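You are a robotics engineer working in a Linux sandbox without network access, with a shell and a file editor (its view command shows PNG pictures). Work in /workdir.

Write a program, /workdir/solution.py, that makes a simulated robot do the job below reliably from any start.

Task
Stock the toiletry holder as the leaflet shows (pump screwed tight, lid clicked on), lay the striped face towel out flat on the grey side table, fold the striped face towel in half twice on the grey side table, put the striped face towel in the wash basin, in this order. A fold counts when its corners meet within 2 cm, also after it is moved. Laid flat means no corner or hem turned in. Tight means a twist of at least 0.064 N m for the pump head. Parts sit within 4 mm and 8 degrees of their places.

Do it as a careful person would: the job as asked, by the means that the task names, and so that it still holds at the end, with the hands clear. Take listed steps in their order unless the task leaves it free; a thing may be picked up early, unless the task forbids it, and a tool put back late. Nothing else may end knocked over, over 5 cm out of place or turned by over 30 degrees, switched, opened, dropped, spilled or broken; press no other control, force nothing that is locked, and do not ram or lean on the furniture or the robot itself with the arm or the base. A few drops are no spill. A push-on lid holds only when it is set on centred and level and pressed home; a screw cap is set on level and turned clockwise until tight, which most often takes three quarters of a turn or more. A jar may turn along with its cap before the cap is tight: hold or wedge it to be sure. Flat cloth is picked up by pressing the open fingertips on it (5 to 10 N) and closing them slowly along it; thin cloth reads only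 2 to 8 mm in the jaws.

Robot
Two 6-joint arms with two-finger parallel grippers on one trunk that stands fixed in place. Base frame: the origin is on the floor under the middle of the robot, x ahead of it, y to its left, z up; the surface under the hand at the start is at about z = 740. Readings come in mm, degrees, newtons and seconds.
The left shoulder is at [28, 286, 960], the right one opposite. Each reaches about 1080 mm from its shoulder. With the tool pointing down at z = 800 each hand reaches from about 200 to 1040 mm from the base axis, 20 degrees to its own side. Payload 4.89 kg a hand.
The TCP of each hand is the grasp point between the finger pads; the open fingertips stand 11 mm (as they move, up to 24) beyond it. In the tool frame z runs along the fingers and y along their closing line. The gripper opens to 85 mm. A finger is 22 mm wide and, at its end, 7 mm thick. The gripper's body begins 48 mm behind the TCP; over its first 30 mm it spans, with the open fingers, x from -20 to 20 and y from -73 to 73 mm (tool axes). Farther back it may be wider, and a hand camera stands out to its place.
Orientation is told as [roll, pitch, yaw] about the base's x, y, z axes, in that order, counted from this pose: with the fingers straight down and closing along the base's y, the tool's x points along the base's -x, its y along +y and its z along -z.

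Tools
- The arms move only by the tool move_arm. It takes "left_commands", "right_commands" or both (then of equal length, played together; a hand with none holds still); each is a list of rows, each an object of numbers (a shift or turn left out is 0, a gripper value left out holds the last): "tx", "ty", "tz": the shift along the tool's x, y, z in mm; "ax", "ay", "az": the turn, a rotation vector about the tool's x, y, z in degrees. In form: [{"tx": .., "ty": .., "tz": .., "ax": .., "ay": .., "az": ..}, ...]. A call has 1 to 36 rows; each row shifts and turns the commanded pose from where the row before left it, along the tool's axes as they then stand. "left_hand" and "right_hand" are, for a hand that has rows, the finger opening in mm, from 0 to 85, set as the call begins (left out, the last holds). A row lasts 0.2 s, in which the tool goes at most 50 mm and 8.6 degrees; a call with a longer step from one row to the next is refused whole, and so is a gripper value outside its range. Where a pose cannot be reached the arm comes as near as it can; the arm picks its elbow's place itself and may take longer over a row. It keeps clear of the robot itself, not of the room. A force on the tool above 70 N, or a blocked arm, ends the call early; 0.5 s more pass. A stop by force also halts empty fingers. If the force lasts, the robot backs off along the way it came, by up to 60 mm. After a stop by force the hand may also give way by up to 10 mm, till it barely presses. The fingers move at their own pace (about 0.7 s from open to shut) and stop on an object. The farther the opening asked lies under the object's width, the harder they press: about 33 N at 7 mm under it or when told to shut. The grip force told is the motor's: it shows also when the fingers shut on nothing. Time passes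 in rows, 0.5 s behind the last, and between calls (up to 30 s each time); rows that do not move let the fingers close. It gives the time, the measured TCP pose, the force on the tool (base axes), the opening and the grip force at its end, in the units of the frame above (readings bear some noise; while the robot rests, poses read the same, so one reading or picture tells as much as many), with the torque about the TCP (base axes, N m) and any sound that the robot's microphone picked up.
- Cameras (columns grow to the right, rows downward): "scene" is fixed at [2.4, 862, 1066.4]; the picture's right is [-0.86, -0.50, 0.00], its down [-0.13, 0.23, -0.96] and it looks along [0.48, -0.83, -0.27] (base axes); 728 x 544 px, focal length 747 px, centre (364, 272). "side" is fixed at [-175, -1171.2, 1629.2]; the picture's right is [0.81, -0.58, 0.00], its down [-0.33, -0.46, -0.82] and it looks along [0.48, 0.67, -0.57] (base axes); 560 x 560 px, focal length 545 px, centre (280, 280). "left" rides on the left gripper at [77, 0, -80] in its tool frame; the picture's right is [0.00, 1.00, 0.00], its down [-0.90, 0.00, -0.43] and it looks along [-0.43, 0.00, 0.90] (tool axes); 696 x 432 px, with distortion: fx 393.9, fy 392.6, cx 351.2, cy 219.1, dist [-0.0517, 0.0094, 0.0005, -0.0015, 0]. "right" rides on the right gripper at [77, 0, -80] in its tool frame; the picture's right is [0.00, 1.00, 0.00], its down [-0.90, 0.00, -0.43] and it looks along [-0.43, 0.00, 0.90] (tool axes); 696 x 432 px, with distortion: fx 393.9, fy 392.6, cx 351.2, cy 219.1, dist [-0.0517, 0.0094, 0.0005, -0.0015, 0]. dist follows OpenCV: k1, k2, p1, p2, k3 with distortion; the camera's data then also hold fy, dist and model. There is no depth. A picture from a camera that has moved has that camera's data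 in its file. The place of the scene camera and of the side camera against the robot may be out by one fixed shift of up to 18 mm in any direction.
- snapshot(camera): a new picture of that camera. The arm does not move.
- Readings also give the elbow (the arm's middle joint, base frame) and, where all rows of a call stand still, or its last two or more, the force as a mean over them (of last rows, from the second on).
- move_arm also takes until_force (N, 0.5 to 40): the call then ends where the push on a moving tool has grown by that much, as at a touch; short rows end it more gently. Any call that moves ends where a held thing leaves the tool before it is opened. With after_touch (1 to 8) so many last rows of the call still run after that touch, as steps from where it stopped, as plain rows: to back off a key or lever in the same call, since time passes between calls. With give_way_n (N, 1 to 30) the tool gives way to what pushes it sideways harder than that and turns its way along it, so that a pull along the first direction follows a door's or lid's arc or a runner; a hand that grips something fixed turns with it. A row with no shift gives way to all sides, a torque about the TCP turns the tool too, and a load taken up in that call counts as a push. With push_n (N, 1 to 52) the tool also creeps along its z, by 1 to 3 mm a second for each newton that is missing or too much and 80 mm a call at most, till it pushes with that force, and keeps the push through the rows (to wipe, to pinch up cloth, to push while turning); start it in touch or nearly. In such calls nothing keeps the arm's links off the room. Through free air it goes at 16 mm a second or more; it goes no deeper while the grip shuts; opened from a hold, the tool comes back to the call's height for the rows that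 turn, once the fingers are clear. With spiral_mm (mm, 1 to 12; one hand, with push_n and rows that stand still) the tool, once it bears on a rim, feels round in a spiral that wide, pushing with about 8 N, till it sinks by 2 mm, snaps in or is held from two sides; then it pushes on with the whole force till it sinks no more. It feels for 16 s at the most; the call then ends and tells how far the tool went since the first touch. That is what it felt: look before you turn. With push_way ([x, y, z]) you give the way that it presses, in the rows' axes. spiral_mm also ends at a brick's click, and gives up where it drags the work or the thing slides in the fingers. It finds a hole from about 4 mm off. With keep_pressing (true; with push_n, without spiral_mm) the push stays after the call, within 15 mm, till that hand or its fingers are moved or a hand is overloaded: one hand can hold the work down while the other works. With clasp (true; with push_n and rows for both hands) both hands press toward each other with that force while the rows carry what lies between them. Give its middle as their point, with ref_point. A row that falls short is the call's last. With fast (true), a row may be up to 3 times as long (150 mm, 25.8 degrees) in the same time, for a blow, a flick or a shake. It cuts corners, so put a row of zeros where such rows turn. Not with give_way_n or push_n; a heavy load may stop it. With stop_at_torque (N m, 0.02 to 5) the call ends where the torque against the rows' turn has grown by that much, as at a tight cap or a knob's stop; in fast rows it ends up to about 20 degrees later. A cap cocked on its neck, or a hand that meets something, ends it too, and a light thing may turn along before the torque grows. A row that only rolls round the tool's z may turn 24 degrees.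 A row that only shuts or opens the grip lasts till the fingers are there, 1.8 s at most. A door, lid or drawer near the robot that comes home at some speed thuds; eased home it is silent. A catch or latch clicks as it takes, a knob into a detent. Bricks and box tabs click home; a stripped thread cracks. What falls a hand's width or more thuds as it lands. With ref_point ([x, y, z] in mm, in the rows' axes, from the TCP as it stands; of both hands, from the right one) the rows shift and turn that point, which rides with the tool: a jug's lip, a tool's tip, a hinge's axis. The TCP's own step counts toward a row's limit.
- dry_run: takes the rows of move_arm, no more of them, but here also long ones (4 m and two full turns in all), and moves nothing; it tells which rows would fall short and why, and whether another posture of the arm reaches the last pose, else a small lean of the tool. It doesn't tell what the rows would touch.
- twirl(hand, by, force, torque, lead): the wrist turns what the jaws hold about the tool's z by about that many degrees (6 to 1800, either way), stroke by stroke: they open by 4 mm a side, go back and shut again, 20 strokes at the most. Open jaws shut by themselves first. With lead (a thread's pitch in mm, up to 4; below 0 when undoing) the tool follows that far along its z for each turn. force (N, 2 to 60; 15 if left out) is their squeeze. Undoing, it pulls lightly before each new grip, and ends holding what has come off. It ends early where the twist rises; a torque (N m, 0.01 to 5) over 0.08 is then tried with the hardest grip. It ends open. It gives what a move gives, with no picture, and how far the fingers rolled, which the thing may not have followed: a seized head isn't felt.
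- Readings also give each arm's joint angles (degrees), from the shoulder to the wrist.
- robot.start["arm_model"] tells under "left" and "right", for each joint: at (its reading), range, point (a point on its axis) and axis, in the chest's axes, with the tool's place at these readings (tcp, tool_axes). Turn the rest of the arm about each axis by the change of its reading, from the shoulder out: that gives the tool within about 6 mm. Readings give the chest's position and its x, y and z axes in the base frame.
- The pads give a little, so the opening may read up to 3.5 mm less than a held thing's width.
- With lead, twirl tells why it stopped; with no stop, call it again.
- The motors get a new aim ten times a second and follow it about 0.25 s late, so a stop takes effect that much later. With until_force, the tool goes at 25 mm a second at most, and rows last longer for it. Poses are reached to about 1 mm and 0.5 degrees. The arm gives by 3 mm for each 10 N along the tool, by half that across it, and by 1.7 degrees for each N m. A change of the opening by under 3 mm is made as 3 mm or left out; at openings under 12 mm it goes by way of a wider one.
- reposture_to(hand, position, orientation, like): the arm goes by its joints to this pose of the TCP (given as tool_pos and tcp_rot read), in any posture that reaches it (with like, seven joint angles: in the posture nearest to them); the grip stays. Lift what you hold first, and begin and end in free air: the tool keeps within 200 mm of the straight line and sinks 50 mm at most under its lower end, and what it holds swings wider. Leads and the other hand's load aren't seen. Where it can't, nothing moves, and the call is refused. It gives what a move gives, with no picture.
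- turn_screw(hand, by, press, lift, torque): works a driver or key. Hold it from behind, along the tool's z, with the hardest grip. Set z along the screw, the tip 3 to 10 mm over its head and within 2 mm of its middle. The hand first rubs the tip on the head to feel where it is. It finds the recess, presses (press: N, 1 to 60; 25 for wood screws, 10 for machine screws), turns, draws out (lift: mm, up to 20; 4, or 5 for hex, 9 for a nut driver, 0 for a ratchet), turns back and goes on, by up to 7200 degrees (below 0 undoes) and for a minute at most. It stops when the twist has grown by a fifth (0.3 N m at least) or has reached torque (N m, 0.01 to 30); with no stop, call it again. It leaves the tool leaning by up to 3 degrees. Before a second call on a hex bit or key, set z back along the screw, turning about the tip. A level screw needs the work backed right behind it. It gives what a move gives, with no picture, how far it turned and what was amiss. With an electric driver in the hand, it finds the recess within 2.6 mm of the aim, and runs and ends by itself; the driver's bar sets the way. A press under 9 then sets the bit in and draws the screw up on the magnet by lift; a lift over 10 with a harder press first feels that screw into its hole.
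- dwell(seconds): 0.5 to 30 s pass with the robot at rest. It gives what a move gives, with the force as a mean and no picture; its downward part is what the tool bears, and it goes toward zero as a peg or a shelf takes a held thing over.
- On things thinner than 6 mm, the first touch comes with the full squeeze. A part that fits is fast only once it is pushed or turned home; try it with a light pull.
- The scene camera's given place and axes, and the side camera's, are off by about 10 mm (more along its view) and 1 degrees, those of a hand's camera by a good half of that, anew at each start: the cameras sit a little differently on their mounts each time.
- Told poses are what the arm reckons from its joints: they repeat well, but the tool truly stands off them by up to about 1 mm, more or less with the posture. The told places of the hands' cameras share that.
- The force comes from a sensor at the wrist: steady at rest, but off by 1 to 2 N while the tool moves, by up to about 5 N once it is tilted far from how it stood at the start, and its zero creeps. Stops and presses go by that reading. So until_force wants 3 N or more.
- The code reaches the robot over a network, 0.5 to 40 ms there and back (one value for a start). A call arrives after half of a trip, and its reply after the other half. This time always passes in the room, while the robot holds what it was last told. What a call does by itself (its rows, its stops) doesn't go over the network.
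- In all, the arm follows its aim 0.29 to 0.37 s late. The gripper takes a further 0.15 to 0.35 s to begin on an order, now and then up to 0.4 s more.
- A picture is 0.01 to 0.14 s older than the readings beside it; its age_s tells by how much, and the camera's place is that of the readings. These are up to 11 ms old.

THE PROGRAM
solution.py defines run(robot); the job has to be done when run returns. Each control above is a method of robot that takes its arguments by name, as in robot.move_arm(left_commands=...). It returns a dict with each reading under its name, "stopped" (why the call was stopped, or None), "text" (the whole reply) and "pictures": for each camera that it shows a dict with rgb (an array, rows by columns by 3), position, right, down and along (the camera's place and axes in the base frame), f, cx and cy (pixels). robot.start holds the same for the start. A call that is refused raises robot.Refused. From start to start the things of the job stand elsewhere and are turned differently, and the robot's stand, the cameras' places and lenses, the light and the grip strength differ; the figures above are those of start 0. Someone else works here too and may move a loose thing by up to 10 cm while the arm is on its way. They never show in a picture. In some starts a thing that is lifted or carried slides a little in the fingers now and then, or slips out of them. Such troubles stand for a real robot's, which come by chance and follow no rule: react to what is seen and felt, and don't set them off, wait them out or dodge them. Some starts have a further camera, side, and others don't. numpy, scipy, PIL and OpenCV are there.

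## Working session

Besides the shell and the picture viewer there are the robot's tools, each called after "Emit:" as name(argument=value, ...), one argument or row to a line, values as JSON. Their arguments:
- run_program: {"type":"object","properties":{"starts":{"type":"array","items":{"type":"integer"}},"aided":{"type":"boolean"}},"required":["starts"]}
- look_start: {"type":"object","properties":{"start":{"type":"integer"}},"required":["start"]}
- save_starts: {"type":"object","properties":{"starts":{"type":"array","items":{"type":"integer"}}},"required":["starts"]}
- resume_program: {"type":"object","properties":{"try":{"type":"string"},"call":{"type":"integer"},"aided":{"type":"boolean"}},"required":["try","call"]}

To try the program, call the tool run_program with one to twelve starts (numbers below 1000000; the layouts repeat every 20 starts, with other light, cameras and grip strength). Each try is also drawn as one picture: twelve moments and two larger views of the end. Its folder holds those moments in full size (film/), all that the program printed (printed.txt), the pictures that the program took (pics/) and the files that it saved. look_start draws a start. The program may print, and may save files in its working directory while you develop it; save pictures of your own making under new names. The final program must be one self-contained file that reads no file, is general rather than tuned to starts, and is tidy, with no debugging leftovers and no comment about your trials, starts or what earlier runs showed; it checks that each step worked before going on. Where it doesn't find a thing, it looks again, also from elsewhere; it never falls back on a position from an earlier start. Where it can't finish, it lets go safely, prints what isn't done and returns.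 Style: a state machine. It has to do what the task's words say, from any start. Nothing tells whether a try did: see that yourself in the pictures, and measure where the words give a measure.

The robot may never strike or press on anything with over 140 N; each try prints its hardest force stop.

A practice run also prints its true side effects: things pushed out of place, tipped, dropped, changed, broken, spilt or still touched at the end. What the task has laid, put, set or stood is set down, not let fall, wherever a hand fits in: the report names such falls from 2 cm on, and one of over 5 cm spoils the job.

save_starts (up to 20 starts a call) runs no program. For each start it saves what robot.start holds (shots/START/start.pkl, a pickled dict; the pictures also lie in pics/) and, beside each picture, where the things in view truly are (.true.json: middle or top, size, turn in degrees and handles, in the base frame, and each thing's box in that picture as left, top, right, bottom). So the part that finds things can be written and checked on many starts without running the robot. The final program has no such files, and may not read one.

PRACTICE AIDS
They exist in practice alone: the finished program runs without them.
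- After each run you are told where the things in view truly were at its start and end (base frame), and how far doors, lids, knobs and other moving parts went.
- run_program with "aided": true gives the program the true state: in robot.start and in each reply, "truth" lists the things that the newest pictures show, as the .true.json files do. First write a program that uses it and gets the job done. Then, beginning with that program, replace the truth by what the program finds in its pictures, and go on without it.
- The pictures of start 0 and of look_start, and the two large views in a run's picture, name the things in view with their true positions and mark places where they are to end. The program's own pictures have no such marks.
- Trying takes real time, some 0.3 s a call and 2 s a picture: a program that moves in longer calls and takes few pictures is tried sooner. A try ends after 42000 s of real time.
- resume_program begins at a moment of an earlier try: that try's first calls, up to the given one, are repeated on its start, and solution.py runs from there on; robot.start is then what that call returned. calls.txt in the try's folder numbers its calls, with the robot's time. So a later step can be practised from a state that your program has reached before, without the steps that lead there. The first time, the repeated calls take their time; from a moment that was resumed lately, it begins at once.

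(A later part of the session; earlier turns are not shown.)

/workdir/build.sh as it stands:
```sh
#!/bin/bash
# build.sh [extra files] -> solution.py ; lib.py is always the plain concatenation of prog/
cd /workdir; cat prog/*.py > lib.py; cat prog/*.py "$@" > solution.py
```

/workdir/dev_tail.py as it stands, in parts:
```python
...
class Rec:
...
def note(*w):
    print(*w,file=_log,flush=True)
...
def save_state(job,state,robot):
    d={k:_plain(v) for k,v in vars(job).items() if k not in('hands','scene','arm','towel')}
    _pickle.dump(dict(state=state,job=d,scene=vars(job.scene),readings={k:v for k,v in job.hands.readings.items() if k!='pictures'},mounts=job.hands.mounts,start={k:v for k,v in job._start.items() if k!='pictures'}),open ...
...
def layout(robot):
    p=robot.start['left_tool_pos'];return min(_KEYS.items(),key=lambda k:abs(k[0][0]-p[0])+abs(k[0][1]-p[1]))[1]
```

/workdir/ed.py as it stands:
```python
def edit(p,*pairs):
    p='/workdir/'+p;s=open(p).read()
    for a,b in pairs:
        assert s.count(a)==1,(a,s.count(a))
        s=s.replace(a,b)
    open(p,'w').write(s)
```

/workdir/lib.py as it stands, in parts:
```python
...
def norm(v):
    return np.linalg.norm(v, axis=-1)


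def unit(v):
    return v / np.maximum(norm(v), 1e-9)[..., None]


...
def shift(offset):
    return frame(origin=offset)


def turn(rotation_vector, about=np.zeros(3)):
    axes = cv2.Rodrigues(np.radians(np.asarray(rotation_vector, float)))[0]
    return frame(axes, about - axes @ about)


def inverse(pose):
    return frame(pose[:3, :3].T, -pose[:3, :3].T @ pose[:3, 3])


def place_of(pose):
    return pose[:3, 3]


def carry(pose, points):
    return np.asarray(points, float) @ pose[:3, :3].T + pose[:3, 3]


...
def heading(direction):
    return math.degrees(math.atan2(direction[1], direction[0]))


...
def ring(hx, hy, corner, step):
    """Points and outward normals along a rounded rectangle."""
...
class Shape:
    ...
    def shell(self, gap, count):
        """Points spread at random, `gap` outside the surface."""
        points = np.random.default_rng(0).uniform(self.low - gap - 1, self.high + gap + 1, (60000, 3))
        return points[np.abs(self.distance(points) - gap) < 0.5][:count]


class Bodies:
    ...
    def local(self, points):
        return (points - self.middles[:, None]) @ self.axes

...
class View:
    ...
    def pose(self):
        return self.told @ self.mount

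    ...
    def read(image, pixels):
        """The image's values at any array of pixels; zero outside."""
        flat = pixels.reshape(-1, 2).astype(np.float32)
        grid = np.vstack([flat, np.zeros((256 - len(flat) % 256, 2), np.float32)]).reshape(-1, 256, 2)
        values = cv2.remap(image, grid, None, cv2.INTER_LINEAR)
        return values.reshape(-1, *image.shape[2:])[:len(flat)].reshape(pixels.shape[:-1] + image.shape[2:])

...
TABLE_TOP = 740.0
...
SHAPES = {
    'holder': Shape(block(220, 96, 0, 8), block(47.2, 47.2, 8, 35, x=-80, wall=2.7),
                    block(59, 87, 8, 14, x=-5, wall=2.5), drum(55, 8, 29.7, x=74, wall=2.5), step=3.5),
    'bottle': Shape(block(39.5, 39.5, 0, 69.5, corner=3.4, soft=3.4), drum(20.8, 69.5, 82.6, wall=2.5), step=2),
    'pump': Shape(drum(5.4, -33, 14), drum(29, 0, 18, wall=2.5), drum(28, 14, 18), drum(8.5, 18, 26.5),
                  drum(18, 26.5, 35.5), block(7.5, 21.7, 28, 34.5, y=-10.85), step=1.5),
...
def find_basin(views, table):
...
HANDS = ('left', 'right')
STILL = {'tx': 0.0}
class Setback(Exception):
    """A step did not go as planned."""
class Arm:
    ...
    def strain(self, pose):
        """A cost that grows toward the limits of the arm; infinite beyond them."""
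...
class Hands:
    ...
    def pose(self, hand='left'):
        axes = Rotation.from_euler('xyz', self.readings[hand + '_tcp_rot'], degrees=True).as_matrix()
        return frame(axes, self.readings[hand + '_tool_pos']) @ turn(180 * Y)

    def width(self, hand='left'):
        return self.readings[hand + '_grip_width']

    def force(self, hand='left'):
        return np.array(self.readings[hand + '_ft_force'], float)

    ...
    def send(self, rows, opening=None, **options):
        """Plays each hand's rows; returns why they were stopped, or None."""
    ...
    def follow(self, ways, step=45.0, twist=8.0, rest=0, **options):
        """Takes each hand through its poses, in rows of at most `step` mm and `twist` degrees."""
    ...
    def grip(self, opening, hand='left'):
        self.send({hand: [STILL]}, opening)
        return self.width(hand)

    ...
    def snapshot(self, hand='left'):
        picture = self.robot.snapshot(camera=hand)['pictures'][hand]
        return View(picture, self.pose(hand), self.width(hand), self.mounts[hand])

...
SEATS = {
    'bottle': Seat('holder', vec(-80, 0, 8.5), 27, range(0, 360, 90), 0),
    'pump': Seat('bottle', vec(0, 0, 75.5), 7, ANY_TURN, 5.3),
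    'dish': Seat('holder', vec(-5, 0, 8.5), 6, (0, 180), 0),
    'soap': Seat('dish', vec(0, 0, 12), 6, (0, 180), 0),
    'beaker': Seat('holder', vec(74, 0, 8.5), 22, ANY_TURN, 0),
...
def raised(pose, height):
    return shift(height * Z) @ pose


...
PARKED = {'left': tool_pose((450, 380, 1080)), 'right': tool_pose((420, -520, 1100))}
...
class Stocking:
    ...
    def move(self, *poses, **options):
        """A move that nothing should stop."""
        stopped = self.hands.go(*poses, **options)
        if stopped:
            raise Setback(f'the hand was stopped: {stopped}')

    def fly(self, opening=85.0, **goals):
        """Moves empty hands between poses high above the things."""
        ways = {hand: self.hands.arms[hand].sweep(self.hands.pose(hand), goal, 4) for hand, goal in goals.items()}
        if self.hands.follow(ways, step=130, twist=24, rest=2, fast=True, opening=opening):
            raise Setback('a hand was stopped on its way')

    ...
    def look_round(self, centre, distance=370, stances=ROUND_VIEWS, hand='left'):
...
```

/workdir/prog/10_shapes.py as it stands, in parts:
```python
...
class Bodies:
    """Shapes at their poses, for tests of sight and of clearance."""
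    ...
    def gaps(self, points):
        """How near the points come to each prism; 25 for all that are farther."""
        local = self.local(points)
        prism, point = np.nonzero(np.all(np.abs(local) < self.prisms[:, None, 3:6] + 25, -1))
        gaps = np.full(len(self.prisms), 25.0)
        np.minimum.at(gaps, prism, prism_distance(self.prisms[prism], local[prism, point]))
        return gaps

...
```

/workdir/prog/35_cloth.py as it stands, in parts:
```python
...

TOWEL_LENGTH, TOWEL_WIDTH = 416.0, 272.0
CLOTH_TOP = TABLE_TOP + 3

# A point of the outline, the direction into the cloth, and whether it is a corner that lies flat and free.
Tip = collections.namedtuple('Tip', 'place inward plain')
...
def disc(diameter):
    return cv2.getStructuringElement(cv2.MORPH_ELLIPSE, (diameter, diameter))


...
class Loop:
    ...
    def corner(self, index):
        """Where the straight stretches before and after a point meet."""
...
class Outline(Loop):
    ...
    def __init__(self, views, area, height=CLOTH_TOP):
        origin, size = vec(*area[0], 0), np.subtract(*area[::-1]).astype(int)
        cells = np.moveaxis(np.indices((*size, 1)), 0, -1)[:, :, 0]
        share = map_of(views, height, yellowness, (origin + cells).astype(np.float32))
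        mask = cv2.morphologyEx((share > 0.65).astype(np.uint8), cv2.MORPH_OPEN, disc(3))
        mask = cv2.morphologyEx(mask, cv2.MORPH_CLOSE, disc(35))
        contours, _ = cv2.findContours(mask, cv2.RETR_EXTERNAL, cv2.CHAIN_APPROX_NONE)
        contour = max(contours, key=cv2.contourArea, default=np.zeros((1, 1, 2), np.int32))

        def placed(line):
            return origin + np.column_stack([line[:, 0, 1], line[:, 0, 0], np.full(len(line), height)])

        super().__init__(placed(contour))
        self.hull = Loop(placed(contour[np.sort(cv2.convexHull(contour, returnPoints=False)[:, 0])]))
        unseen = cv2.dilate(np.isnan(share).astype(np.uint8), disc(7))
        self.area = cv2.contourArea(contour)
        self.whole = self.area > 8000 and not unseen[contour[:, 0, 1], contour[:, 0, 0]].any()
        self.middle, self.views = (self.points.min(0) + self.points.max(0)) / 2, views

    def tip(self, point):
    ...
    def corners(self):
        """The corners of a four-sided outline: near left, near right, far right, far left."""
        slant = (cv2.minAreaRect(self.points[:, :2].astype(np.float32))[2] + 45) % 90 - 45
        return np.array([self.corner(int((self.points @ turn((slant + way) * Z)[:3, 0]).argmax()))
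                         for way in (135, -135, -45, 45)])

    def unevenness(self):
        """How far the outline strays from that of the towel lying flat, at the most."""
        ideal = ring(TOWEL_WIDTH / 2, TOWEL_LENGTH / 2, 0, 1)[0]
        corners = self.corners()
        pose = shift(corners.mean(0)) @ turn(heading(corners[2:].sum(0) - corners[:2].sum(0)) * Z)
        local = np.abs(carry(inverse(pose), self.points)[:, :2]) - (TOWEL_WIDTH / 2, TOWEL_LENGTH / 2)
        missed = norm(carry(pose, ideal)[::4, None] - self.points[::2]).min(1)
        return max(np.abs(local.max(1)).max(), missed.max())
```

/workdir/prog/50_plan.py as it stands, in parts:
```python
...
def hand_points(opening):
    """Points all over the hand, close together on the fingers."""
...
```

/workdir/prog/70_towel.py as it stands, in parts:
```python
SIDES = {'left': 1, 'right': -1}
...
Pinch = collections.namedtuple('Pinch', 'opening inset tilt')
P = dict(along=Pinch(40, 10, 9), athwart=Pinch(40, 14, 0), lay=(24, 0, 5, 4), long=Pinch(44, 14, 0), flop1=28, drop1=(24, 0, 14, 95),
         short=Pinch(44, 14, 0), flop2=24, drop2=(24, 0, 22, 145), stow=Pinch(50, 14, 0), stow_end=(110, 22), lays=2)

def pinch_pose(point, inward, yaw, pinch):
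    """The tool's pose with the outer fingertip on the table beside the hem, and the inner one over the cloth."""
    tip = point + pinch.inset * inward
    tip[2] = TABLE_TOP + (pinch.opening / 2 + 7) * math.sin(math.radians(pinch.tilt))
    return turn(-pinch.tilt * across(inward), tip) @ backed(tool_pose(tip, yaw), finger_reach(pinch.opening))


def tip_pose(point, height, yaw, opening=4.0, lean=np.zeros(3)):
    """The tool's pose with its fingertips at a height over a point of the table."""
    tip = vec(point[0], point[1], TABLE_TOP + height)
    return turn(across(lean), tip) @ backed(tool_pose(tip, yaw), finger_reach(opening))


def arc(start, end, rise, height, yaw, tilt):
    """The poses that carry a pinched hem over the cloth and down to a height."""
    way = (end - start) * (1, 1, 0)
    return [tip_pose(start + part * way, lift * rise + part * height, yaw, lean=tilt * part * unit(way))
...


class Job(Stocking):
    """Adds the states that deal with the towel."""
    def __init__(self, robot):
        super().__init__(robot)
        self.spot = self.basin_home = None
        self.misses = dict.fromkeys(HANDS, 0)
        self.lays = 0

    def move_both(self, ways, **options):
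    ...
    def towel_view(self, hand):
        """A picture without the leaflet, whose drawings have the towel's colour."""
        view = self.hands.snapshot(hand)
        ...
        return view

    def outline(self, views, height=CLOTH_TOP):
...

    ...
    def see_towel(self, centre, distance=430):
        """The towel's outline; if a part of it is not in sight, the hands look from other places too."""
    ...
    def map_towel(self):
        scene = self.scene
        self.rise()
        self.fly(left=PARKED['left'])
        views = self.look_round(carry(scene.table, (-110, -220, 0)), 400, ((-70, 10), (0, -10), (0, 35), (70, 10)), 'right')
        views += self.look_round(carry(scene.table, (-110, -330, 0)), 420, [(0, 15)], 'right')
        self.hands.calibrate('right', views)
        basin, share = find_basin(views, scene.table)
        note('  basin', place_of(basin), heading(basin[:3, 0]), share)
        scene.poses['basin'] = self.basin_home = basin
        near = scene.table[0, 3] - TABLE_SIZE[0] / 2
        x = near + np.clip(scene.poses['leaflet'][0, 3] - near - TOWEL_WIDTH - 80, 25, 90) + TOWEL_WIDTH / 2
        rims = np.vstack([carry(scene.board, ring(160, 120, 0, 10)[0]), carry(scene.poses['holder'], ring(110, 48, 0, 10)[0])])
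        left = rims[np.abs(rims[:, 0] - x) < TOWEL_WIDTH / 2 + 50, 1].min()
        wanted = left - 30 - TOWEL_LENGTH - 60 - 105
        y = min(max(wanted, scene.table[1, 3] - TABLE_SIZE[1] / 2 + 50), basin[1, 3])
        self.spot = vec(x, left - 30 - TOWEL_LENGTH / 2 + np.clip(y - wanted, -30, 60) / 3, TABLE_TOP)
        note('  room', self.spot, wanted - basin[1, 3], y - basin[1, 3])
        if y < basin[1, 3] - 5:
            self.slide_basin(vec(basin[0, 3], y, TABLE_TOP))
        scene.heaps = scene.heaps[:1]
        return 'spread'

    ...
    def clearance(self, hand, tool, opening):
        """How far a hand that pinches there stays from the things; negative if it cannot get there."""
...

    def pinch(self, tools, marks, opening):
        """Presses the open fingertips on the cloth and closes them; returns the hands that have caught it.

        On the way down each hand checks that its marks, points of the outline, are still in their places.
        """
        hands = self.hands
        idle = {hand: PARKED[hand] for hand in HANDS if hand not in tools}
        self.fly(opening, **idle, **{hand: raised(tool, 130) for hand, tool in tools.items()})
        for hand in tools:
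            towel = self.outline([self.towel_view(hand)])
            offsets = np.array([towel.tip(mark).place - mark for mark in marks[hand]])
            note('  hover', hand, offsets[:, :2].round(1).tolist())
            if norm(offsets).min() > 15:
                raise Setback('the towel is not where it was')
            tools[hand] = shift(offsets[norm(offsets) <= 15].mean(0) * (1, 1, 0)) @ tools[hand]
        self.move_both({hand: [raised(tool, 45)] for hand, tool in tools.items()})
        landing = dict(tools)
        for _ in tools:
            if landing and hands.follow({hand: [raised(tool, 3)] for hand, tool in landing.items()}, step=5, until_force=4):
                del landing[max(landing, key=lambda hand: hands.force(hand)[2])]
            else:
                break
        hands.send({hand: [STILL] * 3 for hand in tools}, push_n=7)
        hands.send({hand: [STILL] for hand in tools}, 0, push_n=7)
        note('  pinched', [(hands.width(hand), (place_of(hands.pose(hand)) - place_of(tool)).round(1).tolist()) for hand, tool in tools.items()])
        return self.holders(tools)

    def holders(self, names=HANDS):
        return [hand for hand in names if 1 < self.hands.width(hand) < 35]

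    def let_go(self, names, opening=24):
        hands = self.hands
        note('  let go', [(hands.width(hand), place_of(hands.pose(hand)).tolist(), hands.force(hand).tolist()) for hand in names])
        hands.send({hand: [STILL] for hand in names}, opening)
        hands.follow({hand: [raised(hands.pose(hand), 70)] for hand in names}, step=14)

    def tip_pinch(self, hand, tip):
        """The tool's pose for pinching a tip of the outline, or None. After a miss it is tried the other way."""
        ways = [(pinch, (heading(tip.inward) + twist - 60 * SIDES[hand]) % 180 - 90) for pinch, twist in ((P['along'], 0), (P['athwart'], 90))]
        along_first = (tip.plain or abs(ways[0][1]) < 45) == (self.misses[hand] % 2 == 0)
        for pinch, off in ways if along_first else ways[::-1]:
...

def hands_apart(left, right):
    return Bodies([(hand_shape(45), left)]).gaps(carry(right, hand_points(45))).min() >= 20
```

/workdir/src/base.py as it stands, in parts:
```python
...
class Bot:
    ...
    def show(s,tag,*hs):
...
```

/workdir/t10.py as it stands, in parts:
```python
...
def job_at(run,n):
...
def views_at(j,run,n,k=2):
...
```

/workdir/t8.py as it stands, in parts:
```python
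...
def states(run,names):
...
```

```bash
cd /workdir; export OMP_NUM_THREADS=1 OPENBLAS_NUM_THREADS=1; python3 - <<'E'
from ed import edit
edit('prog/35_cloth.py',
('416.0, 272.0','418.0, 278.0'),
("""        mask = cv2.morphologyEx(mask, cv2.MORPH_CLOSE, disc(35))
""","""        mask = cv2.morphologyEx(np.pad(mask, 40), cv2.MORPH_CLOSE, disc(35))[40:-40, 40:-40]
"""),
("""        local = np.abs(carry(inverse(pose), self.points)[:, :2]) - (TOWEL_WIDTH / 2, TOWEL_LENGTH / 2)
        missed = norm(carry(pose, ideal)[::4, None] - self.points[::2]).min(1)
        return max(np.abs(local.max(1)).max(), missed.max())
""","""        beyond = (np.abs(carry(inverse(pose), self.points)[:, :2]) - (TOWEL_WIDTH / 2, TOWEL_LENGTH / 2)).max(1)
        missed = norm(carry(pose, ideal)[::2, None] - self.hull.points).min(1)
        return max(beyond.max(), -beyond.min() - STRIPE_NOTCH, missed.max())
"""),
("CLOTH_TOP = TABLE_TOP + 3\n","CLOTH_TOP = TABLE_TOP + 3\nSTRIPE_NOTCH = 7.0  # how far the outline dips in at the end of a white stripe\n"))
s=open('prog/70_towel.py').read()
a=s.index("P = dict(");b=s.index("def pinch_pose")
s=s[:a]+'''P = dict(along=Pinch(40, 10, 9), athwart=Pinch(40, 14, 0), long=Pinch(44, 14, 0), drop1=(24, 0, 16, 95), aside=9,
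         short=Pinch(50, 18, 0), drop2=(30, 0, 26, 145), stow=Pinch(60, 22, 10), stow_at=60, lays=0, near=0.03)


def reach_of(pinch):
    """The length of cloth between the hem and the inner fingertip."""
    return pinch.inset + pinch.opening / 2


'''+s[b:]
a=s.index("    def pinch(self");b=s.index("def hands_apart")
s=s[:a]+'''    def pinch(self, tools, marks, opening):
        """Presses the open fingertips on the cloth and closes them; returns the hands that have caught it.

        On the way down each hand checks that its mark, a tip of the outline, is still in its place.
        """
        hands = self.hands
        idle = {hand: PARKED[hand] for hand in HANDS if hand not in tools}
        self.fly(opening, **idle, **{hand: raised(tool, 130) for hand, tool in tools.items()})
        self.tried += marks.values()
        for hand in tools:
            offsets = [tip.place - marks[hand] for tip in self.outline([self.towel_view(hand)]).tips()]
            offset = min(offsets, key=norm, default=100 * X) * (1, 1, 0)
            note('  hover', hand, offset[:2].round(1))
            if norm(offset) > 22:
                raise Setback('the towel is not where it was')
            tools[hand] = shift(offset) @ tools[hand]
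        self.move_both({hand: [raised(tool, 45)] for hand, tool in tools.items()})
        landing = dict(tools)
        for _ in tools:
            if landing and hands.follow({hand: [raised(tool, 3)] for hand, tool in landing.items()}, step=5, until_force=4):
                del landing[max(landing, key=lambda hand: hands.force(hand)[2])]
            else:
                break
        hands.send({hand: [STILL] * 3 for hand in tools}, push_n=7)
        hands.send({hand: [STILL] for hand in tools}, 0, push_n=7)
        note('  pinched', [(hands.width(hand), (place_of(hands.pose(hand)) - place_of(tool)).round(1).tolist()) for hand, tool in tools.items()])
        return self.holders(tools)

    def holders(self, names=HANDS):
        return [hand for hand in names if 1 < self.hands.width(hand) < 28]

    def let_go(self, names, opening=30):
        hands = self.hands
        note('  let go', [(hands.width(hand), place_of(hands.pose(hand)).tolist(), hands.force(hand).tolist()) for hand in names])
        hands.send({hand: [STILL] for hand in names}, opening)
        hands.follow({hand: [raised(hands.pose(hand), 70)] for hand in names}, step=14)

    def tries_at(self, tip):
        return sum(norm(place - tip.place) < 20 for place in self.tried)

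    def tip_pinch(self, hand, tip, heaped):
        """The kind of pinch for a tip of the outline and the tool's pose, or None if there is no room for it.

        A tip of a heap that does not lie flat is pinched athwart. After a miss it is tried the other way.
        """
        def yaw_off(direction):
            return (heading(direction) - 60 * SIDES[hand]) % 180 - 90

        ways = [(P['along'], twist, twist) for twist in (0, 15, -15, 30, -30)] + [(P['athwart'], 0, 90)]
        if (heaped and abs(yaw_off(tip.inward)) > 45 and not tip.plain) == (self.tries_at(tip) % 2 == 0):
            ways.insert(0, ways.pop())
        for pinch, twist, closing in ways:
            inward, off = carry(turn(twist * Z), tip.inward), yaw_off(carry(turn(closing * Z), tip.inward))
            for yaw in (off, off - math.copysign(180, off)):
                tool = pinch_pose(tip.place, inward, 60 * SIDES[hand] + yaw, pinch)
                if abs(yaw) < 115 and self.clearance(hand, tool, pinch.opening) > 4:
                    return pinch, tool
        return None

    def choose_tips(self, towel):
        """The tips that are most likely the ends of a long hem, or else one tip; and how to pinch them."""
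        tips = towel.tips()
        note('  tips', [(*tip.place[:2].round().tolist(), round(heading(tip.inward)), tip.plain) for tip in tips])

        def cost(choice):
            places = [tip.place for tip in choice.values()]
            doubts = sum(20 * (not tip.plain) + 25 * self.tries_at(tip) for tip in choice.values())
            return abs(norm(places[0] - places[-1]) - TOWEL_LENGTH) + doubts + P['near'] * np.mean(places, 0)[0]

        choices = [dict(zip(HANDS, pair)) for pair in itertools.permutations(tips, 2)
                   if pair[0].place[1] - pair[1].place[1] > max(abs(pair[0].place[0] - pair[1].place[0]), 170)]
        for choice in sorted(choices + [{hand: tip} for hand in HANDS for tip in tips], key=cost):
            pinches = {hand: self.tip_pinch(hand, tip, towel.area < 70000) for hand, tip in choice.items()}
            if all(pinches.values()) and (len(pinches) == 1 or hands_apart(*(tool for _, tool in pinches.values()))):
                return choice, pinches
        raise Setback('no corner of the towel can be pinched')

    def spread(self):
        """Looks whether the towel lies flat; if not, takes it up by its corners."""
        towel = self.see_towel(self.spot)
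        if towel.whole and towel.unevenness() < 8 + min(max(self.lays - 2, 0), 5) and self.lays >= P['lays']:
            return 'fold_long'
        if self.lays > 5:
            return 'done'
        tips, pinches = self.choose_tips(towel)
        self.bunched = [hand for hand, (pinch, _) in pinches.items() if pinch is P['athwart']]
        tools = {hand: tool for hand, (_, tool) in pinches.items()}
        note('  chosen', {hand: (*tip.place[:2].round().tolist(), round(heading(tools[hand][:3, 1]) - 90)) for hand, tip in tips.items()}, self.bunched)
        caught = self.pinch(tools, {hand: tip.place for hand, tip in tips.items()}, P['along'].opening)
        if len(caught) < len(tools):
            self.let_go(tools)
            raise Setback('a corner was missed')
        self.tried = []
        return 'lay' if len(caught) == 2 else 'trail'

    def lay(self):
        """Lifts the towel by two corners, draws it taut and lays it down toward the robot."""
        hands = self.hands

        def pair_at(x, half, height):
            return {hand: tip_pose(self.spot + (x + 40 * (hand in self.bunched and x < 0), side * half, 0), height, 60 * side)
                    for hand, side in SIDES.items()}

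        def half_span():
            return norm(place_of(hands.pose('left')) - place_of(hands.pose('right'))) / 2

        far, near = TOWEL_WIDTH / 2, -TOWEL_WIDTH / 2
        half = max(half_span() - 12, 115)
        hands.follow({hand: [raised(hands.pose(hand), 100), pose] for hand, pose in pair_at(far + 45, half, 285).items()}, step=35)
        if len(self.holders()) == 2:
            hands.follow({hand: [pose] for hand, pose in pair_at(far + 45, 255, 285).items()}, step=3, until_force=3)
        note('  taut', round(2 * half_span()), hands.force('left'), hands.force('right'), hands.width('left'), hands.width('right'))
        if len(self.holders()) < 2 or half_span() < 160:
            return 'trail'
        way = [pair_at(x, half_span() - 3, height)
               for x, height in ((far + 15, 270), (far - 30, 240), (near + 60, 50), (near + 25, 19), (near + 5, 7))]
        if hands.follow({hand: [poses[hand] for poses in way] for hand in HANDS}, step=30):
            return 'trail'
        self.let_go(HANDS, 24)
        self.lays += 1
        return 'spread'

    def trail(self):
        """Lets the towel hang from one hand, and draws it out on the table so that its corners show."""
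        hands = self.hands
        for hand in self.holders()[:1]:
            side, other = SIDES[hand], HANDS[hand == 'left']
            hands.grip(60, other)
            self.rise(other, 1050)
            self.fly(**{other: PARKED[other]})
            start, end = self.spot + (70, -side * 130, 0), self.spot + (-110, side * 195, 0)
            way = [tip_pose(start + part * (end - start), height, 60 * side, lean=lean * unit(end - start))
                   for part, height, lean in ((0, 460, 35), (0.1, 410, 30), (0.9, 45, 0), (1, 7, 0))]
            note('  trail', [round(hands.arms[hand].strain(pose), 1) for pose in way])
            way = [pose for pose in way if hands.arms[hand].strain(pose) < math.inf]
            self.rise(hand, 860)
            self.move(*way, hand=hand, step=35)
            self.let_go([hand], 24)
        self.lays += 1
        return 'spread'

    def fold_over(self, ends, pinch, flop, drop):
        """Carries each hand's point of the hem over to its mate.

        `ends` gives for each hand: its point and the mate, the corners next to them, and the hand's yaw.
        """
        hands = self.hands
        opening, tilt, height, rise = drop
        ways = {hand: unit(end - start) for hand, (start, end, *_) in ends.items()}
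        tools = {hand: pinch_pose(start, ways[hand], yaw, pinch) for hand, (start, *_, yaw) in ends.items()}
        note('  clear', [round(self.clearance(hand, tool, pinch.opening)) for hand, tool in tools.items()])
        if len(self.pinch(tools, {hand: end[2] for hand, end in ends.items()}, pinch.opening)) < len(tools):
            self.let_go(tools)
            raise Setback('the hem was missed')
        starts = {hand: place_of(hands.pose(hand)) for hand in ends}
        goals = {hand: end - (flop + 0.38 * pinch.opening) * ways[hand] for hand, (_, end, *_) in ends.items()}
        self.move_both({hand: arc(starts[hand], goals[hand], rise, height, ends[hand][-1], tilt)[:4] for hand in ends}, step=30)
        for hand, (_, end, _, mate, _) in ends.items():
            towel = self.outline([self.towel_view(hand)])
            index = int((towel.points @ (ways[hand] + unit(mate - end)) - 0.3 * norm(towel.points - mate)).argmax())
            moved = towel.corner(index) - mate
            note('  mate', hand, mate[:2], moved[:2])
            if norm(moved) < 40:
                goals[hand] = end + (moved @ ways[hand] - flop) * ways[hand]
        self.move_both({hand: arc(starts[hand], goals[hand], rise, height, ends[hand][-1], tilt)[4:] for hand in ends}, step=15)
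        self.let_go(ends, opening)

    def fold_long(self):
        """Lays the far hem on the near one."""
        near_left, near_right, far_right, far_left = self.see_towel(self.spot).corners()
        hem = unit(far_left + near_left - far_right - near_right)
        middle = (near_left + near_right) / 2 - P['aside'] * hem
        half = norm(far_left - far_right) / 2 - 16
        ends = {}
        for hand, far, near in (('left', far_left, near_left), ('right', far_right, near_right)):
            side = SIDES[hand]
            ends[hand] = far - 16 * side * hem, middle + side * half * unit(near_left - near_right), far, near, heading(hem) - 90 + 90 * side
        P['split'] = True
        self.fold_over(ends, P['long'], reach_of(P['long']), P['drop1'])
        return 'fold_short'

    def fold_short(self):
        """Lays the left end on the right one."""
        near_left, near_right, far_right, far_left = self.see_towel(self.spot - 68 * X, 350).corners()
        along = unit(near_right - near_left)
        start, end = (near + P.get('short_at', 64) * unit(far - near) for near, far in ((near_left, far_left), (near_right, far_right)))
        self.fold_over({'left': (start, end, near_left, near_right, heading(along) + 90)}, P['short'], reach_of(P['short']) - 7, P['drop2'])
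        return 'stow'

    def take_packet(self, towel):
        """Pinches the folded towel at its hems, so that its layers stay together, and lifts it."""
        near_left, near_right, far_right, far_left = towel.corners()
        inward = unit(near_left + far_left - near_right - far_right)
        start, yaw = near_right + P['stow_at'] * unit(far_right - near_right), heading(inward) - 90
        tools = {'right': pinch_pose(start, inward, yaw, P['stow'])}
        note('  clear', round(self.clearance('right', tools['right'], P['stow'].opening)))
        if not self.pinch(tools, {'right': near_right}, P['stow'].opening):
            raise Setback('the hems were missed')
        start = place_of(self.hands.pose('right'))
        self.move_both({'right': [tip_pose(start + run * inward, height, yaw) for run, height in ((8, 50), (50, 130), (80, 190), (80, 250))]}, step=30)

    def lay_packet(self, place, outward):
        """Draws the hanging towel down on a place, with its hems pointing `outward`."""
        yaw = heading(outward) + 90
        end = P.get('stow_end', 130) - reach_of(P['stow'])
        self.move(tip_pose(place - 80 * outward, 250, yaw), hand='right', step=30, rest=3)
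        self.robot_look()
        way = [(-75, 190), (-50, 155), (end - 40, 65), (end - 17, 35), (end, 22)]
        self.move_both({'right': [tip_pose(place + run * outward, height + place[2] - TABLE_TOP, yaw) for run, height in way]}, step=22)
        self.let_go(['right'], P.get('stow_open', 40))

    def stow(self):
        """Lays the folded towel lengthwise in the basin."""
        scene = self.scene
        towel = self.see_towel(self.spot - (68, 150, 0), 350)
        basin, share = find_basin(towel.views + self.look_round(place_of(scene.poses['basin']), 400, [(0, 15)], 'right'), scene.table)
        note('  basin', place_of(basin), heading(basin[:3, 0]), share)
        scene.poses['basin'] = basin
        self.take_packet(towel)
        self.lay_packet(carry(basin, (0, 0, 4)), -basin[:3, 0])
        return 'finish'

    def robot_look(self):
        self.hands.robot.snapshot(camera='scene')

    def finish(self):
        basin = self.scene.poses['basin']
        views = self.look_round(place_of(basin), 300, [(0, 20)], 'right')
        return 'done'


'''+s[b:]
s=s.replace("self.misses = dict.fromkeys(HANDS, 0)","self.tried, self.bunched = [], []")
s=s.replace("""carry(scene.poses['holder'], ring(110, 48, 0, 10)[0])])""","""carry(scene.poses['holder'], ring(110, 48, 0, 10)[0])])
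        rims = np.vstack([rims, *(carry(scene.poses[name], SHAPES[name].shell(0, 50)) for name in SEATS if name in scene.poses)])""")
open('prog/70_towel.py','w').write(s)
E
cat > x.py <<'E'
def corners_now(job):
    t=[t for t in job.hands.readings.get('truth',[]) if t['name']=='striped face towel']
    return np.array(t[0]['own_corners']) if t else None
def report(job,label):
    c=corners_now(job)
    if c is None: return 0
    s=max(norm(a[:2]-b[:2]) for a in c for b in c)
    note('  >>',label,' '.join(f'({p[0]:.0f},{p[1]:.0f},{p[2]-740:.0f})' for p in c),'spread',round(s));return s
def trials(job):
    for k,v in enumerate(P['trials']):
        if report(job,'before')>45: return
        note('== trial',v,job.hands.robot.n)
        towel=job.see_towel(job.spot-(68,100,0),350);c=towel.corners()
        if v[0]=='mid':
            a=unit(c[0]+c[3]-c[1]-c[2]);yaw=heading(a)-180;mid=c.mean(0)-v[2]*a
            tools={'right':tip_pose(mid,6,yaw,v[1])}
            job.pinch(tools,{'right':c[1]},v[1]);p=job.hands.pose('right')
            job.move_both({'right':[raised(p,50),raised(p,140)]},step=25);job.robot_look()
            job.move_both({'right':[raised(p,60),raised(p,30),raised(p,8)]},step=10)
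            job.let_go(['right'],v[1])
        else:
            P.update(stow=Pinch(*v[0]),stow_at=v[1]);job.take_packet(towel)
            job.lay_packet(job.spot+(-60,-50,0),-Y)
        report(job,'after')
def loop(job,robot,state,until=('done',),most=4):
    setbacks=0
    while state not in until:
        save_state(job,state,robot);note('==',state,job.part,robot.n,job.hands.readings['time'])
        try:
            if state=='stow':
                last=P['stow'],P['stow_at'];trials(job);P['stow'],P['stow_at']=last
                if report(job,'before')>60: break
                note('== stow2',robot.n)
            old=state;state=getattr(job,state)()
            if old in('lay','trail','fold_long','fold_short','stow'): report(job,old)
        except Setback as e:
            print(state,e);note('!!',e);setbacks+=1;P['split']=False
            if setbacks>=most or state in('stow','finish','fold_short'):break
            if job.holders(): job.let_go(job.holders())
            state='spread'
        except Exception as e:
            note(_tb.format_exc());print(state,repr(e));break
        if state in('take','screw','press') or state=='survey' and 'holder' in job.scene.poses: state='map_towel'
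    save_state(job,state,robot)
A,B,C,D,E_=((60,22,10),60),((70,28,8),60),((50,18,12),60),((60,22,20),60),((60,22,10),35)
# near aside drop1 short drop2 trials stow
V={0:(.03,9,(24,0,16,95),(50,18,0),(30,0,26,145),[A],A),
1:(.03,9,(24,20,18,95),(50,18,0),(30,20,28,145),[B],B),
2:(-.1,9,(24,0,22,100),(50,16,6),(30,0,26,145),[C],C),
3:(.03,9,(24,20,24,100),(50,16,6),(30,20,28,145),[D],D),
4:(-.1,12,(24,0,16,95),(56,20,4),(30,0,34,145),[E_],E_),
5:(.03,12,(24,20,18,95),(56,20,4),(30,20,34,145),[('mid',85,0)],A),
7:(-.1,5,(24,0,16,105),(50,18,0),(30,0,26,160),[('mid',70,30)],B),
8:(.03,5,(24,20,18,105),(50,18,0),(30,20,28,160),[((60,22,0),60)],A),
11:(-.1,9,(24,30,20,95),(44,14,6),(30,30,30,145),[((76,30,12),50)],((76,30,12),50)),
14:(.03,9,(24,0,16,95),(44,14,6),(30,0,26,145),[((46,14,20),50)],((46,14,20),50)),
16:(-.1,12,(24,20,18,95),(60,22,6),(36,0,30,145),[A],D),
17:(.03,0,(24,20,18,95),(50,18,6),(30,20,28,145),[('mid',85,40)],A)}
def run(robot):
    v=V[layout(robot)]
    P.update(near=v[0],aside=v[1],drop1=v[2],short=Pinch(*v[3]),drop2=v[4],trials=v[5],stow=Pinch(*v[6][0]),stow_at=v[6][1])
    robot=Rec(robot);job=Job(robot);job._start={k:v for k,v in robot.start.items() if k!='pictures'}
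    loop(job,robot,'map_table')
E
./build.sh dev_tail.py x.py; cat > t11.py <<'E'
from t10 import *
from t8 import states
for st in (0,1,2,3,4,5,7,8,11,14,16,17):
  run=f'018_start{st}'
  for name,n in states(run,('spread',))[:4 if st in(3,4,14) else 2]:
    lib.note=lambda *a:None
    j=job_at(run,n);V,D=views_at(j,run,n+1)
    o=j.outline(V)
    try: tips,p=j.choose_tips(o)
    except Setback as e: print(st,n,e);continue
    t=next((d['truth']['striped face towel'] for d in D if 'striped face towel' in d['truth']),None)
    print(st,n,o.whole,round(o.unevenness(),1),t and t['lies_open'],{h:(tips[h].place[:2].round().tolist(),tips[h].plain,round(heading(p[h][1][:3,1])-90),p[h][0].tilt) for h in tips})
E
python3 t11.py
```

```text
0 34 True 144.6 0.28 {'left': ([434.0, 32.0], True, 22, 9), 'right': ([534.0, -224.0], True, 29, 9)}
0 50 False 154.9 0.2 {'left': ([608.0, 0.0], False, 19, 9), 'right': ([699.0, -184.0], False, 9, 9)}
1 34 True 147.4 0.28 {'left': ([372.0, -6.0], True, 38, 9), 'right': ([508.0, -244.0], False, -61, 0)}
1 49 False 36.0 0.94 {'left': ([306.0, 60.0], True, 75, 9)}
2 34 True 154.8 0.28 {'left': ([417.0, 101.0], True, 29, 9), 'right': ([530.0, -144.0], False, -71, 0)}
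2 49 True 43.9 0.96 {'left': ([323.0, 157.0], True, 48, 9), 'right': ([291.0, -246.0], True, -141, 0)}
3 34 True 133.4 0.28 {'left': ([506.0, 85.0], True, 19, 9), 'right': ([618.0, -164.0], False, -44, 0)}
3 49 False 32.4 0.92 {'left': ([674.0, 43.0], True, -228, 9), 'right': ([589.0, -363.0], True, -115, 9)}
3 69 True 6.6 1.0 {'left': ([394.0, 64.0], True, 49, 9), 'right': ([387.0, -348.0], True, -46, 9)}
3 86 True 6.6 1.0 {'left': ([390.0, 66.0], True, 49, 9), 'right': ([391.0, -349.0], True, -48, 9)}
4 34 True 154.5 0.28 {'left': ([508.0, 38.0], True, 31, 9), 'right': ([643.0, -200.0], False, -57, 0)}
4 49 True 40.0 0.91 {'left': ([724.0, 72.0], True, -228, 9), 'right': ([633.0, -335.0], True, -61, 0)}
4 66 True 10.8 1.0 {'left': ([441.0, 106.0], True, 48, 9), 'right': ([413.0, -306.0], True, -45, 9)}
4 83 True 8.1 1.0 {'left': ([436.0, 96.0], True, 51, 9), 'right': ([442.0, -317.0], True, -48, 9)}
5 34 True 166.7 0.28 {'left': ([461.0, 171.0], True, 27, 9), 'right': ([578.0, -81.0], False, -66, 0)}
5 49 False 22.3 0.94 {'left': ([680.0, 183.0], True, -230, 9), 'right': ([596.0, -226.0], True, -56, 0)}
7 34 True 154.6 0.28 {'left': ([441.0, 38.0], True, 27, 9), 'right': ([575.0, -200.0], False, -61, 0)}
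7 49 False 18.1 0.97 {'left': ([394.0, 119.0], True, -223, 0), 'right': ([350.0, -283.0], False, -44, 9)}
8 34 True 150.9 0.27 {'left': ([450.0, 60.0], True, 2, 9), 'right': ([579.0, -185.0], False, -62, 0)}
8 51 True 169.5 0.27 {'left': ([628.0, 127.0], False, 32, 9), 'right': ([668.0, -132.0], True, 3, 9)}
11 34 True 149.9 0.28 {'left': ([372.0, 95.0], True, 37, 9), 'right': ([507.0, -143.0], False, -61, 0)}
11 49 False 26.4 0.97 {'left': ([577.0, 80.0], True, -230, 9), 'right': ([485.0, -328.0], False, -72, 0)}
14 34 True 158.2 0.28 {'left': ([500.0, 138.0], True, 33, 9), 'right': ([633.0, -103.0], False, -60, 0)}
14 49 False 34.5 0.9 {'left': ([726.0, 139.0], True, -229, 9), 'right': ([638.0, -267.0], False, -58, 0)}
14 68 False 26.2 0.9 {'left': ([728.0, 135.0], True, -234, 9), 'right': ([652.0, -261.0], False, -115, 9)}
14 86 True 10.8 0.98 {'left': ([721.0, 151.0], True, -224, 9), 'right': ([707.0, -267.0], False, -123, 9)}
16 34 True 151.6 0.29 {'left': ([395.0, 159.0], True, 29, 9), 'right': ([523.0, -87.0], False, -65, 0)}
16 49 True 14.1 0.98 {'left': ([562.0, 214.0], True, -225, 9), 'right': ([528.0, -203.0], True, -124, 9)}
17 34 True 157.1 0.28 {'left': ([521.0, 82.0], True, 37, 9), 'right': ([652.0, -161.0], False, -69, 0)}
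17 49 True 30.2 0.95 {'left': ([675.0, 145.0], True, -228, 9), 'right': ([596.0, -266.0], True, -58, 0)}
```

```bash
cd /workdir; export OMP_NUM_THREADS=1 OPENBLAS_NUM_THREADS=1; cat > t12.py <<'E'
from t10 import *
lib.note=lambda *a:None
for st,n in ((1,49),(2,49),(4,49),(5,49),(11,49),(17,49)):
    run=f'018_start{st}';j=job_at(run,n);V,D=views_at(j,run,n+1);o=j.outline(V)
    print(st,'basin',place_of(j.scene.poses['basin']).round(),'leaflet',place_of(j.scene.poses['leaflet']).round(),'spot',j.spot.round())
    for tip in o.tips():
        if tip.place[1]>j.spot[1]: continue
        out=[]
        for tw in (0,15,-15,30,-30):
            inward=carry(turn(tw*Z),tip.inward);off=(heading(inward)+60)%180-90
            for yaw in (off,off-math.copysign(180,off)):
                if abs(yaw)<115:
                    tool=pinch_pose(tip.place,inward,-60+yaw,P['along'])
                    g={k:Bodies([(SHAPES[k],p)]).gaps(carry(tool,hand_points(40))).min() for k,p in j.scene.poses.items()}
                    k=min(g,key=g.get);out.append((tw,round(yaw-60),round(j.clearance('right',tool,40)),k[:3]))
        print('  ',tip.place[:2].round(),round(heading(tip.inward)),out)
E
python3 t12.py; sed -n 120,142p prog/10_shapes.py; sed -n 50,60p prog/50_plan.py
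```

```text
1 basin [ 471. -505.  740.] leaflet [ 690. -135.  740.] spot [ 441. -132.  740.]
   [ 253. -333.] 46 [(0, -44, -1, 'lea'), (15, -29, -1, 'lea'), (-15, -59, -1, 'lea'), (30, -14, -1, 'lea'), (-30, -74, -1, 'lea')]
   [ 483. -371.] 121 [(0, -149, -1, 'bas'), (0, 31, -1, 'bas'), (15, -134, -1, 'bas'), (15, 46, -1, 'bas'), (-15, 16, 0, 'bas'), (-15, -164, 0, 'bas'), (30, -119, -1, 'bas'), (-30, 1, -1, 'bas')]
2 basin [ 491. -411.  740.] leaflet [680. -30. 740.] spot [464. -38. 740.]
   [ 291. -246.] 39 [(0, -51, -1, 'lea'), (15, -36, -1, 'lea'), (-15, -66, -1, 'lea'), (30, -21, -1, 'lea'), (-30, -81, -1, 'lea')]
   [ 505. -262.] 114 [(0, 24, 1, 'bas'), (0, -156, 1, 'bas'), (15, -141, 0, 'bas'), (15, 39, 0, 'bas'), (-15, 9, 1, 'bas'), (-15, -171, 1, 'bas'), (30, -126, 3, 'bas'), (30, 54, 3, 'bas'), (-30, -6, 0, 'bas')]
4 basin [ 640. -481.  740.] leaflet [818. -78. 740.] spot [ 588. -108.  740.]
   [ 401. -314.] 82 [(0, -8, 25, 'lea'), (15, 7, 25, 'lea'), (15, -173, 25, 'lea'), (-15, -23, 25, 'lea'), (30, 22, 25, 'lea'), (30, -158, 25, 'lea'), (-30, -38, 25, 'lea')]
   [ 633. -335.] 119 [(0, 29, 0, 'bas'), (0, -151, 0, 'bas'), (15, -136, 2, 'bas'), (15, 44, 2, 'bas'), (-15, 14, 0, 'bas'), (-15, -166, 0, 'bas'), (30, -121, 2, 'bas'), (-30, -1, 0, 'bas')]
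5 basin [ 513. -370.  740.] leaflet [795.  28. 740.] spot [541.   3. 740.]
   [ 352. -175.] 44 [(0, -46, 25, 'lea'), (15, -31, 25, 'lea'), (-15, -61, 25, 'lea'), (30, -16, 25, 'lea'), (-30, -76, 25, 'lea')]
   [ 596. -226.] 124 [(0, -146, 2, 'bas'), (0, 34, 2, 'bas'), (15, -131, 1, 'bas'), (15, 49, 1, 'bas'), (-15, 19, -1, 'bas'), (-15, -161, -1, 'bas'), (30, -116, 3, 'bas'), (-30, 4, -1, 'bas')]
11 basin [ 406. -460.  740.] leaflet [680.  -2. 740.] spot [438. -96. 740.]
   [ 253. -291.] 41 [(0, -49, -1, 'lea'), (15, -34, -1, 'lea'), (-15, -64, -1, 'lea'), (30, -19, -1, 'bas'), (-30, -79, -1, 'lea')]
   [ 485. -328.] 108 [(0, 18, -1, 'bas'), (0, -162, -1, 'bas'), (15, -147, -1, 'bas'), (15, 33, -1, 'bas'), (-15, 3, 1, 'bas'), (30, -132, 0, 'bas'), (30, 48, 0, 'bas'), (-30, -12, 0, 'bas')]
17 basin [ 601. -406.  740.] leaflet [755. -15. 740.] spot [539. -33. 740.]
   [ 371. -219.] 39 [(0, -51, 25, 'lea'), (15, -36, 25, 'lea'), (-15, -66, 25, 'lea'), (30, -21, 25, 'lea'), (-30, -81, 25, 'lea')]
   [ 596. -266.] 122 [(0, -148, -1, 'bas'), (0, 32, -1, 'bas'), (15, -133, -1, 'bas'), (15, 47, -1, 'bas'), (-15, 17, -1, 'bas'), (-15, -163, -1, 'bas'), (30, -118, -1, 'bas'), (-30, 2, 0, 'bas')]
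        steps = np.linspace(enter[prism, point], leave[prism, point], 20)[..., None]
        depth = prism_distance(self.prisms[prism], start[prism, point] + steps * way[prism, point])
        hidden = np.zeros(len(points), bool)
        hidden[point[depth.min(0) < -0.35]] = True
        return hidden


def finger_reach(opening):
    """How far the fingertips stand beyond the TCP: they swing forward as they close."""
    return math.sqrt(57.15 ** 2 - (opening / 2 - 5.3) ** 2) - 32.4


def hand_shape(opening, camera=True):
    tip, half = finger_reach(opening), opening / 2
    prisms = [block(40, 2 * min(half + 61, 73), -78, tip - 74), drum(80, -300, -78)]
    for side in (-1, 1):
        prisms += [block(22, 8, tip - 38, tip, y=side * (half + 4)),
                   block(27, 22, tip - 50, tip - 38, y=side * (half + 12)),
                   block(36, 44, tip - 74, tip - 50, y=side * (half + 14))]
    if camera:
        prisms += [block(50, 46, -112, -68, x=81), block(50, 24, -140, -100, x=55)]
    return Shape(*prisms)


@functools.lru_cache(maxsize=None)
def hand_points(opening):
    """Points all over the hand, close together on the fingers."""
    points = []
    for x, y, z, hx, hy, hz, corner, _, _ in hand_shape(opening).prisms:
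        step = 5 if z + hz > -12 else 14
        outline = ring(hx, hy, corner, step)[0]
        points += [outline + (x, y, level) for level in np.linspace(z - hz, z + hz, 2 + int(hz / step))]
    return np.vstack(points)
```

```bash
cd /workdir; export OMP_NUM_THREADS=1 OPENBLAS_NUM_THREADS=1; python3 - <<'E'
from ed import edit
edit('prog/70_towel.py',
("(heaped and abs(yaw_off(tip.inward)) > 45 and not tip.plain)","(heaped and abs(yaw_off(tip.inward)) > 45)"),
("A tip of a heap that does not lie flat is pinched athwart.","A tip of a heap that points away from the robot is pinched athwart."),
("TOWEL_LENGTH - 60 - 105","TOWEL_LENGTH - 80 - 105"),
("np.clip(y - wanted, -30, 60)","np.clip(y - wanted - 20, -30, 60)"))
E
./build.sh dev_tail.py x.py; python3 -c "import solution"
```

```text
(no output)
```

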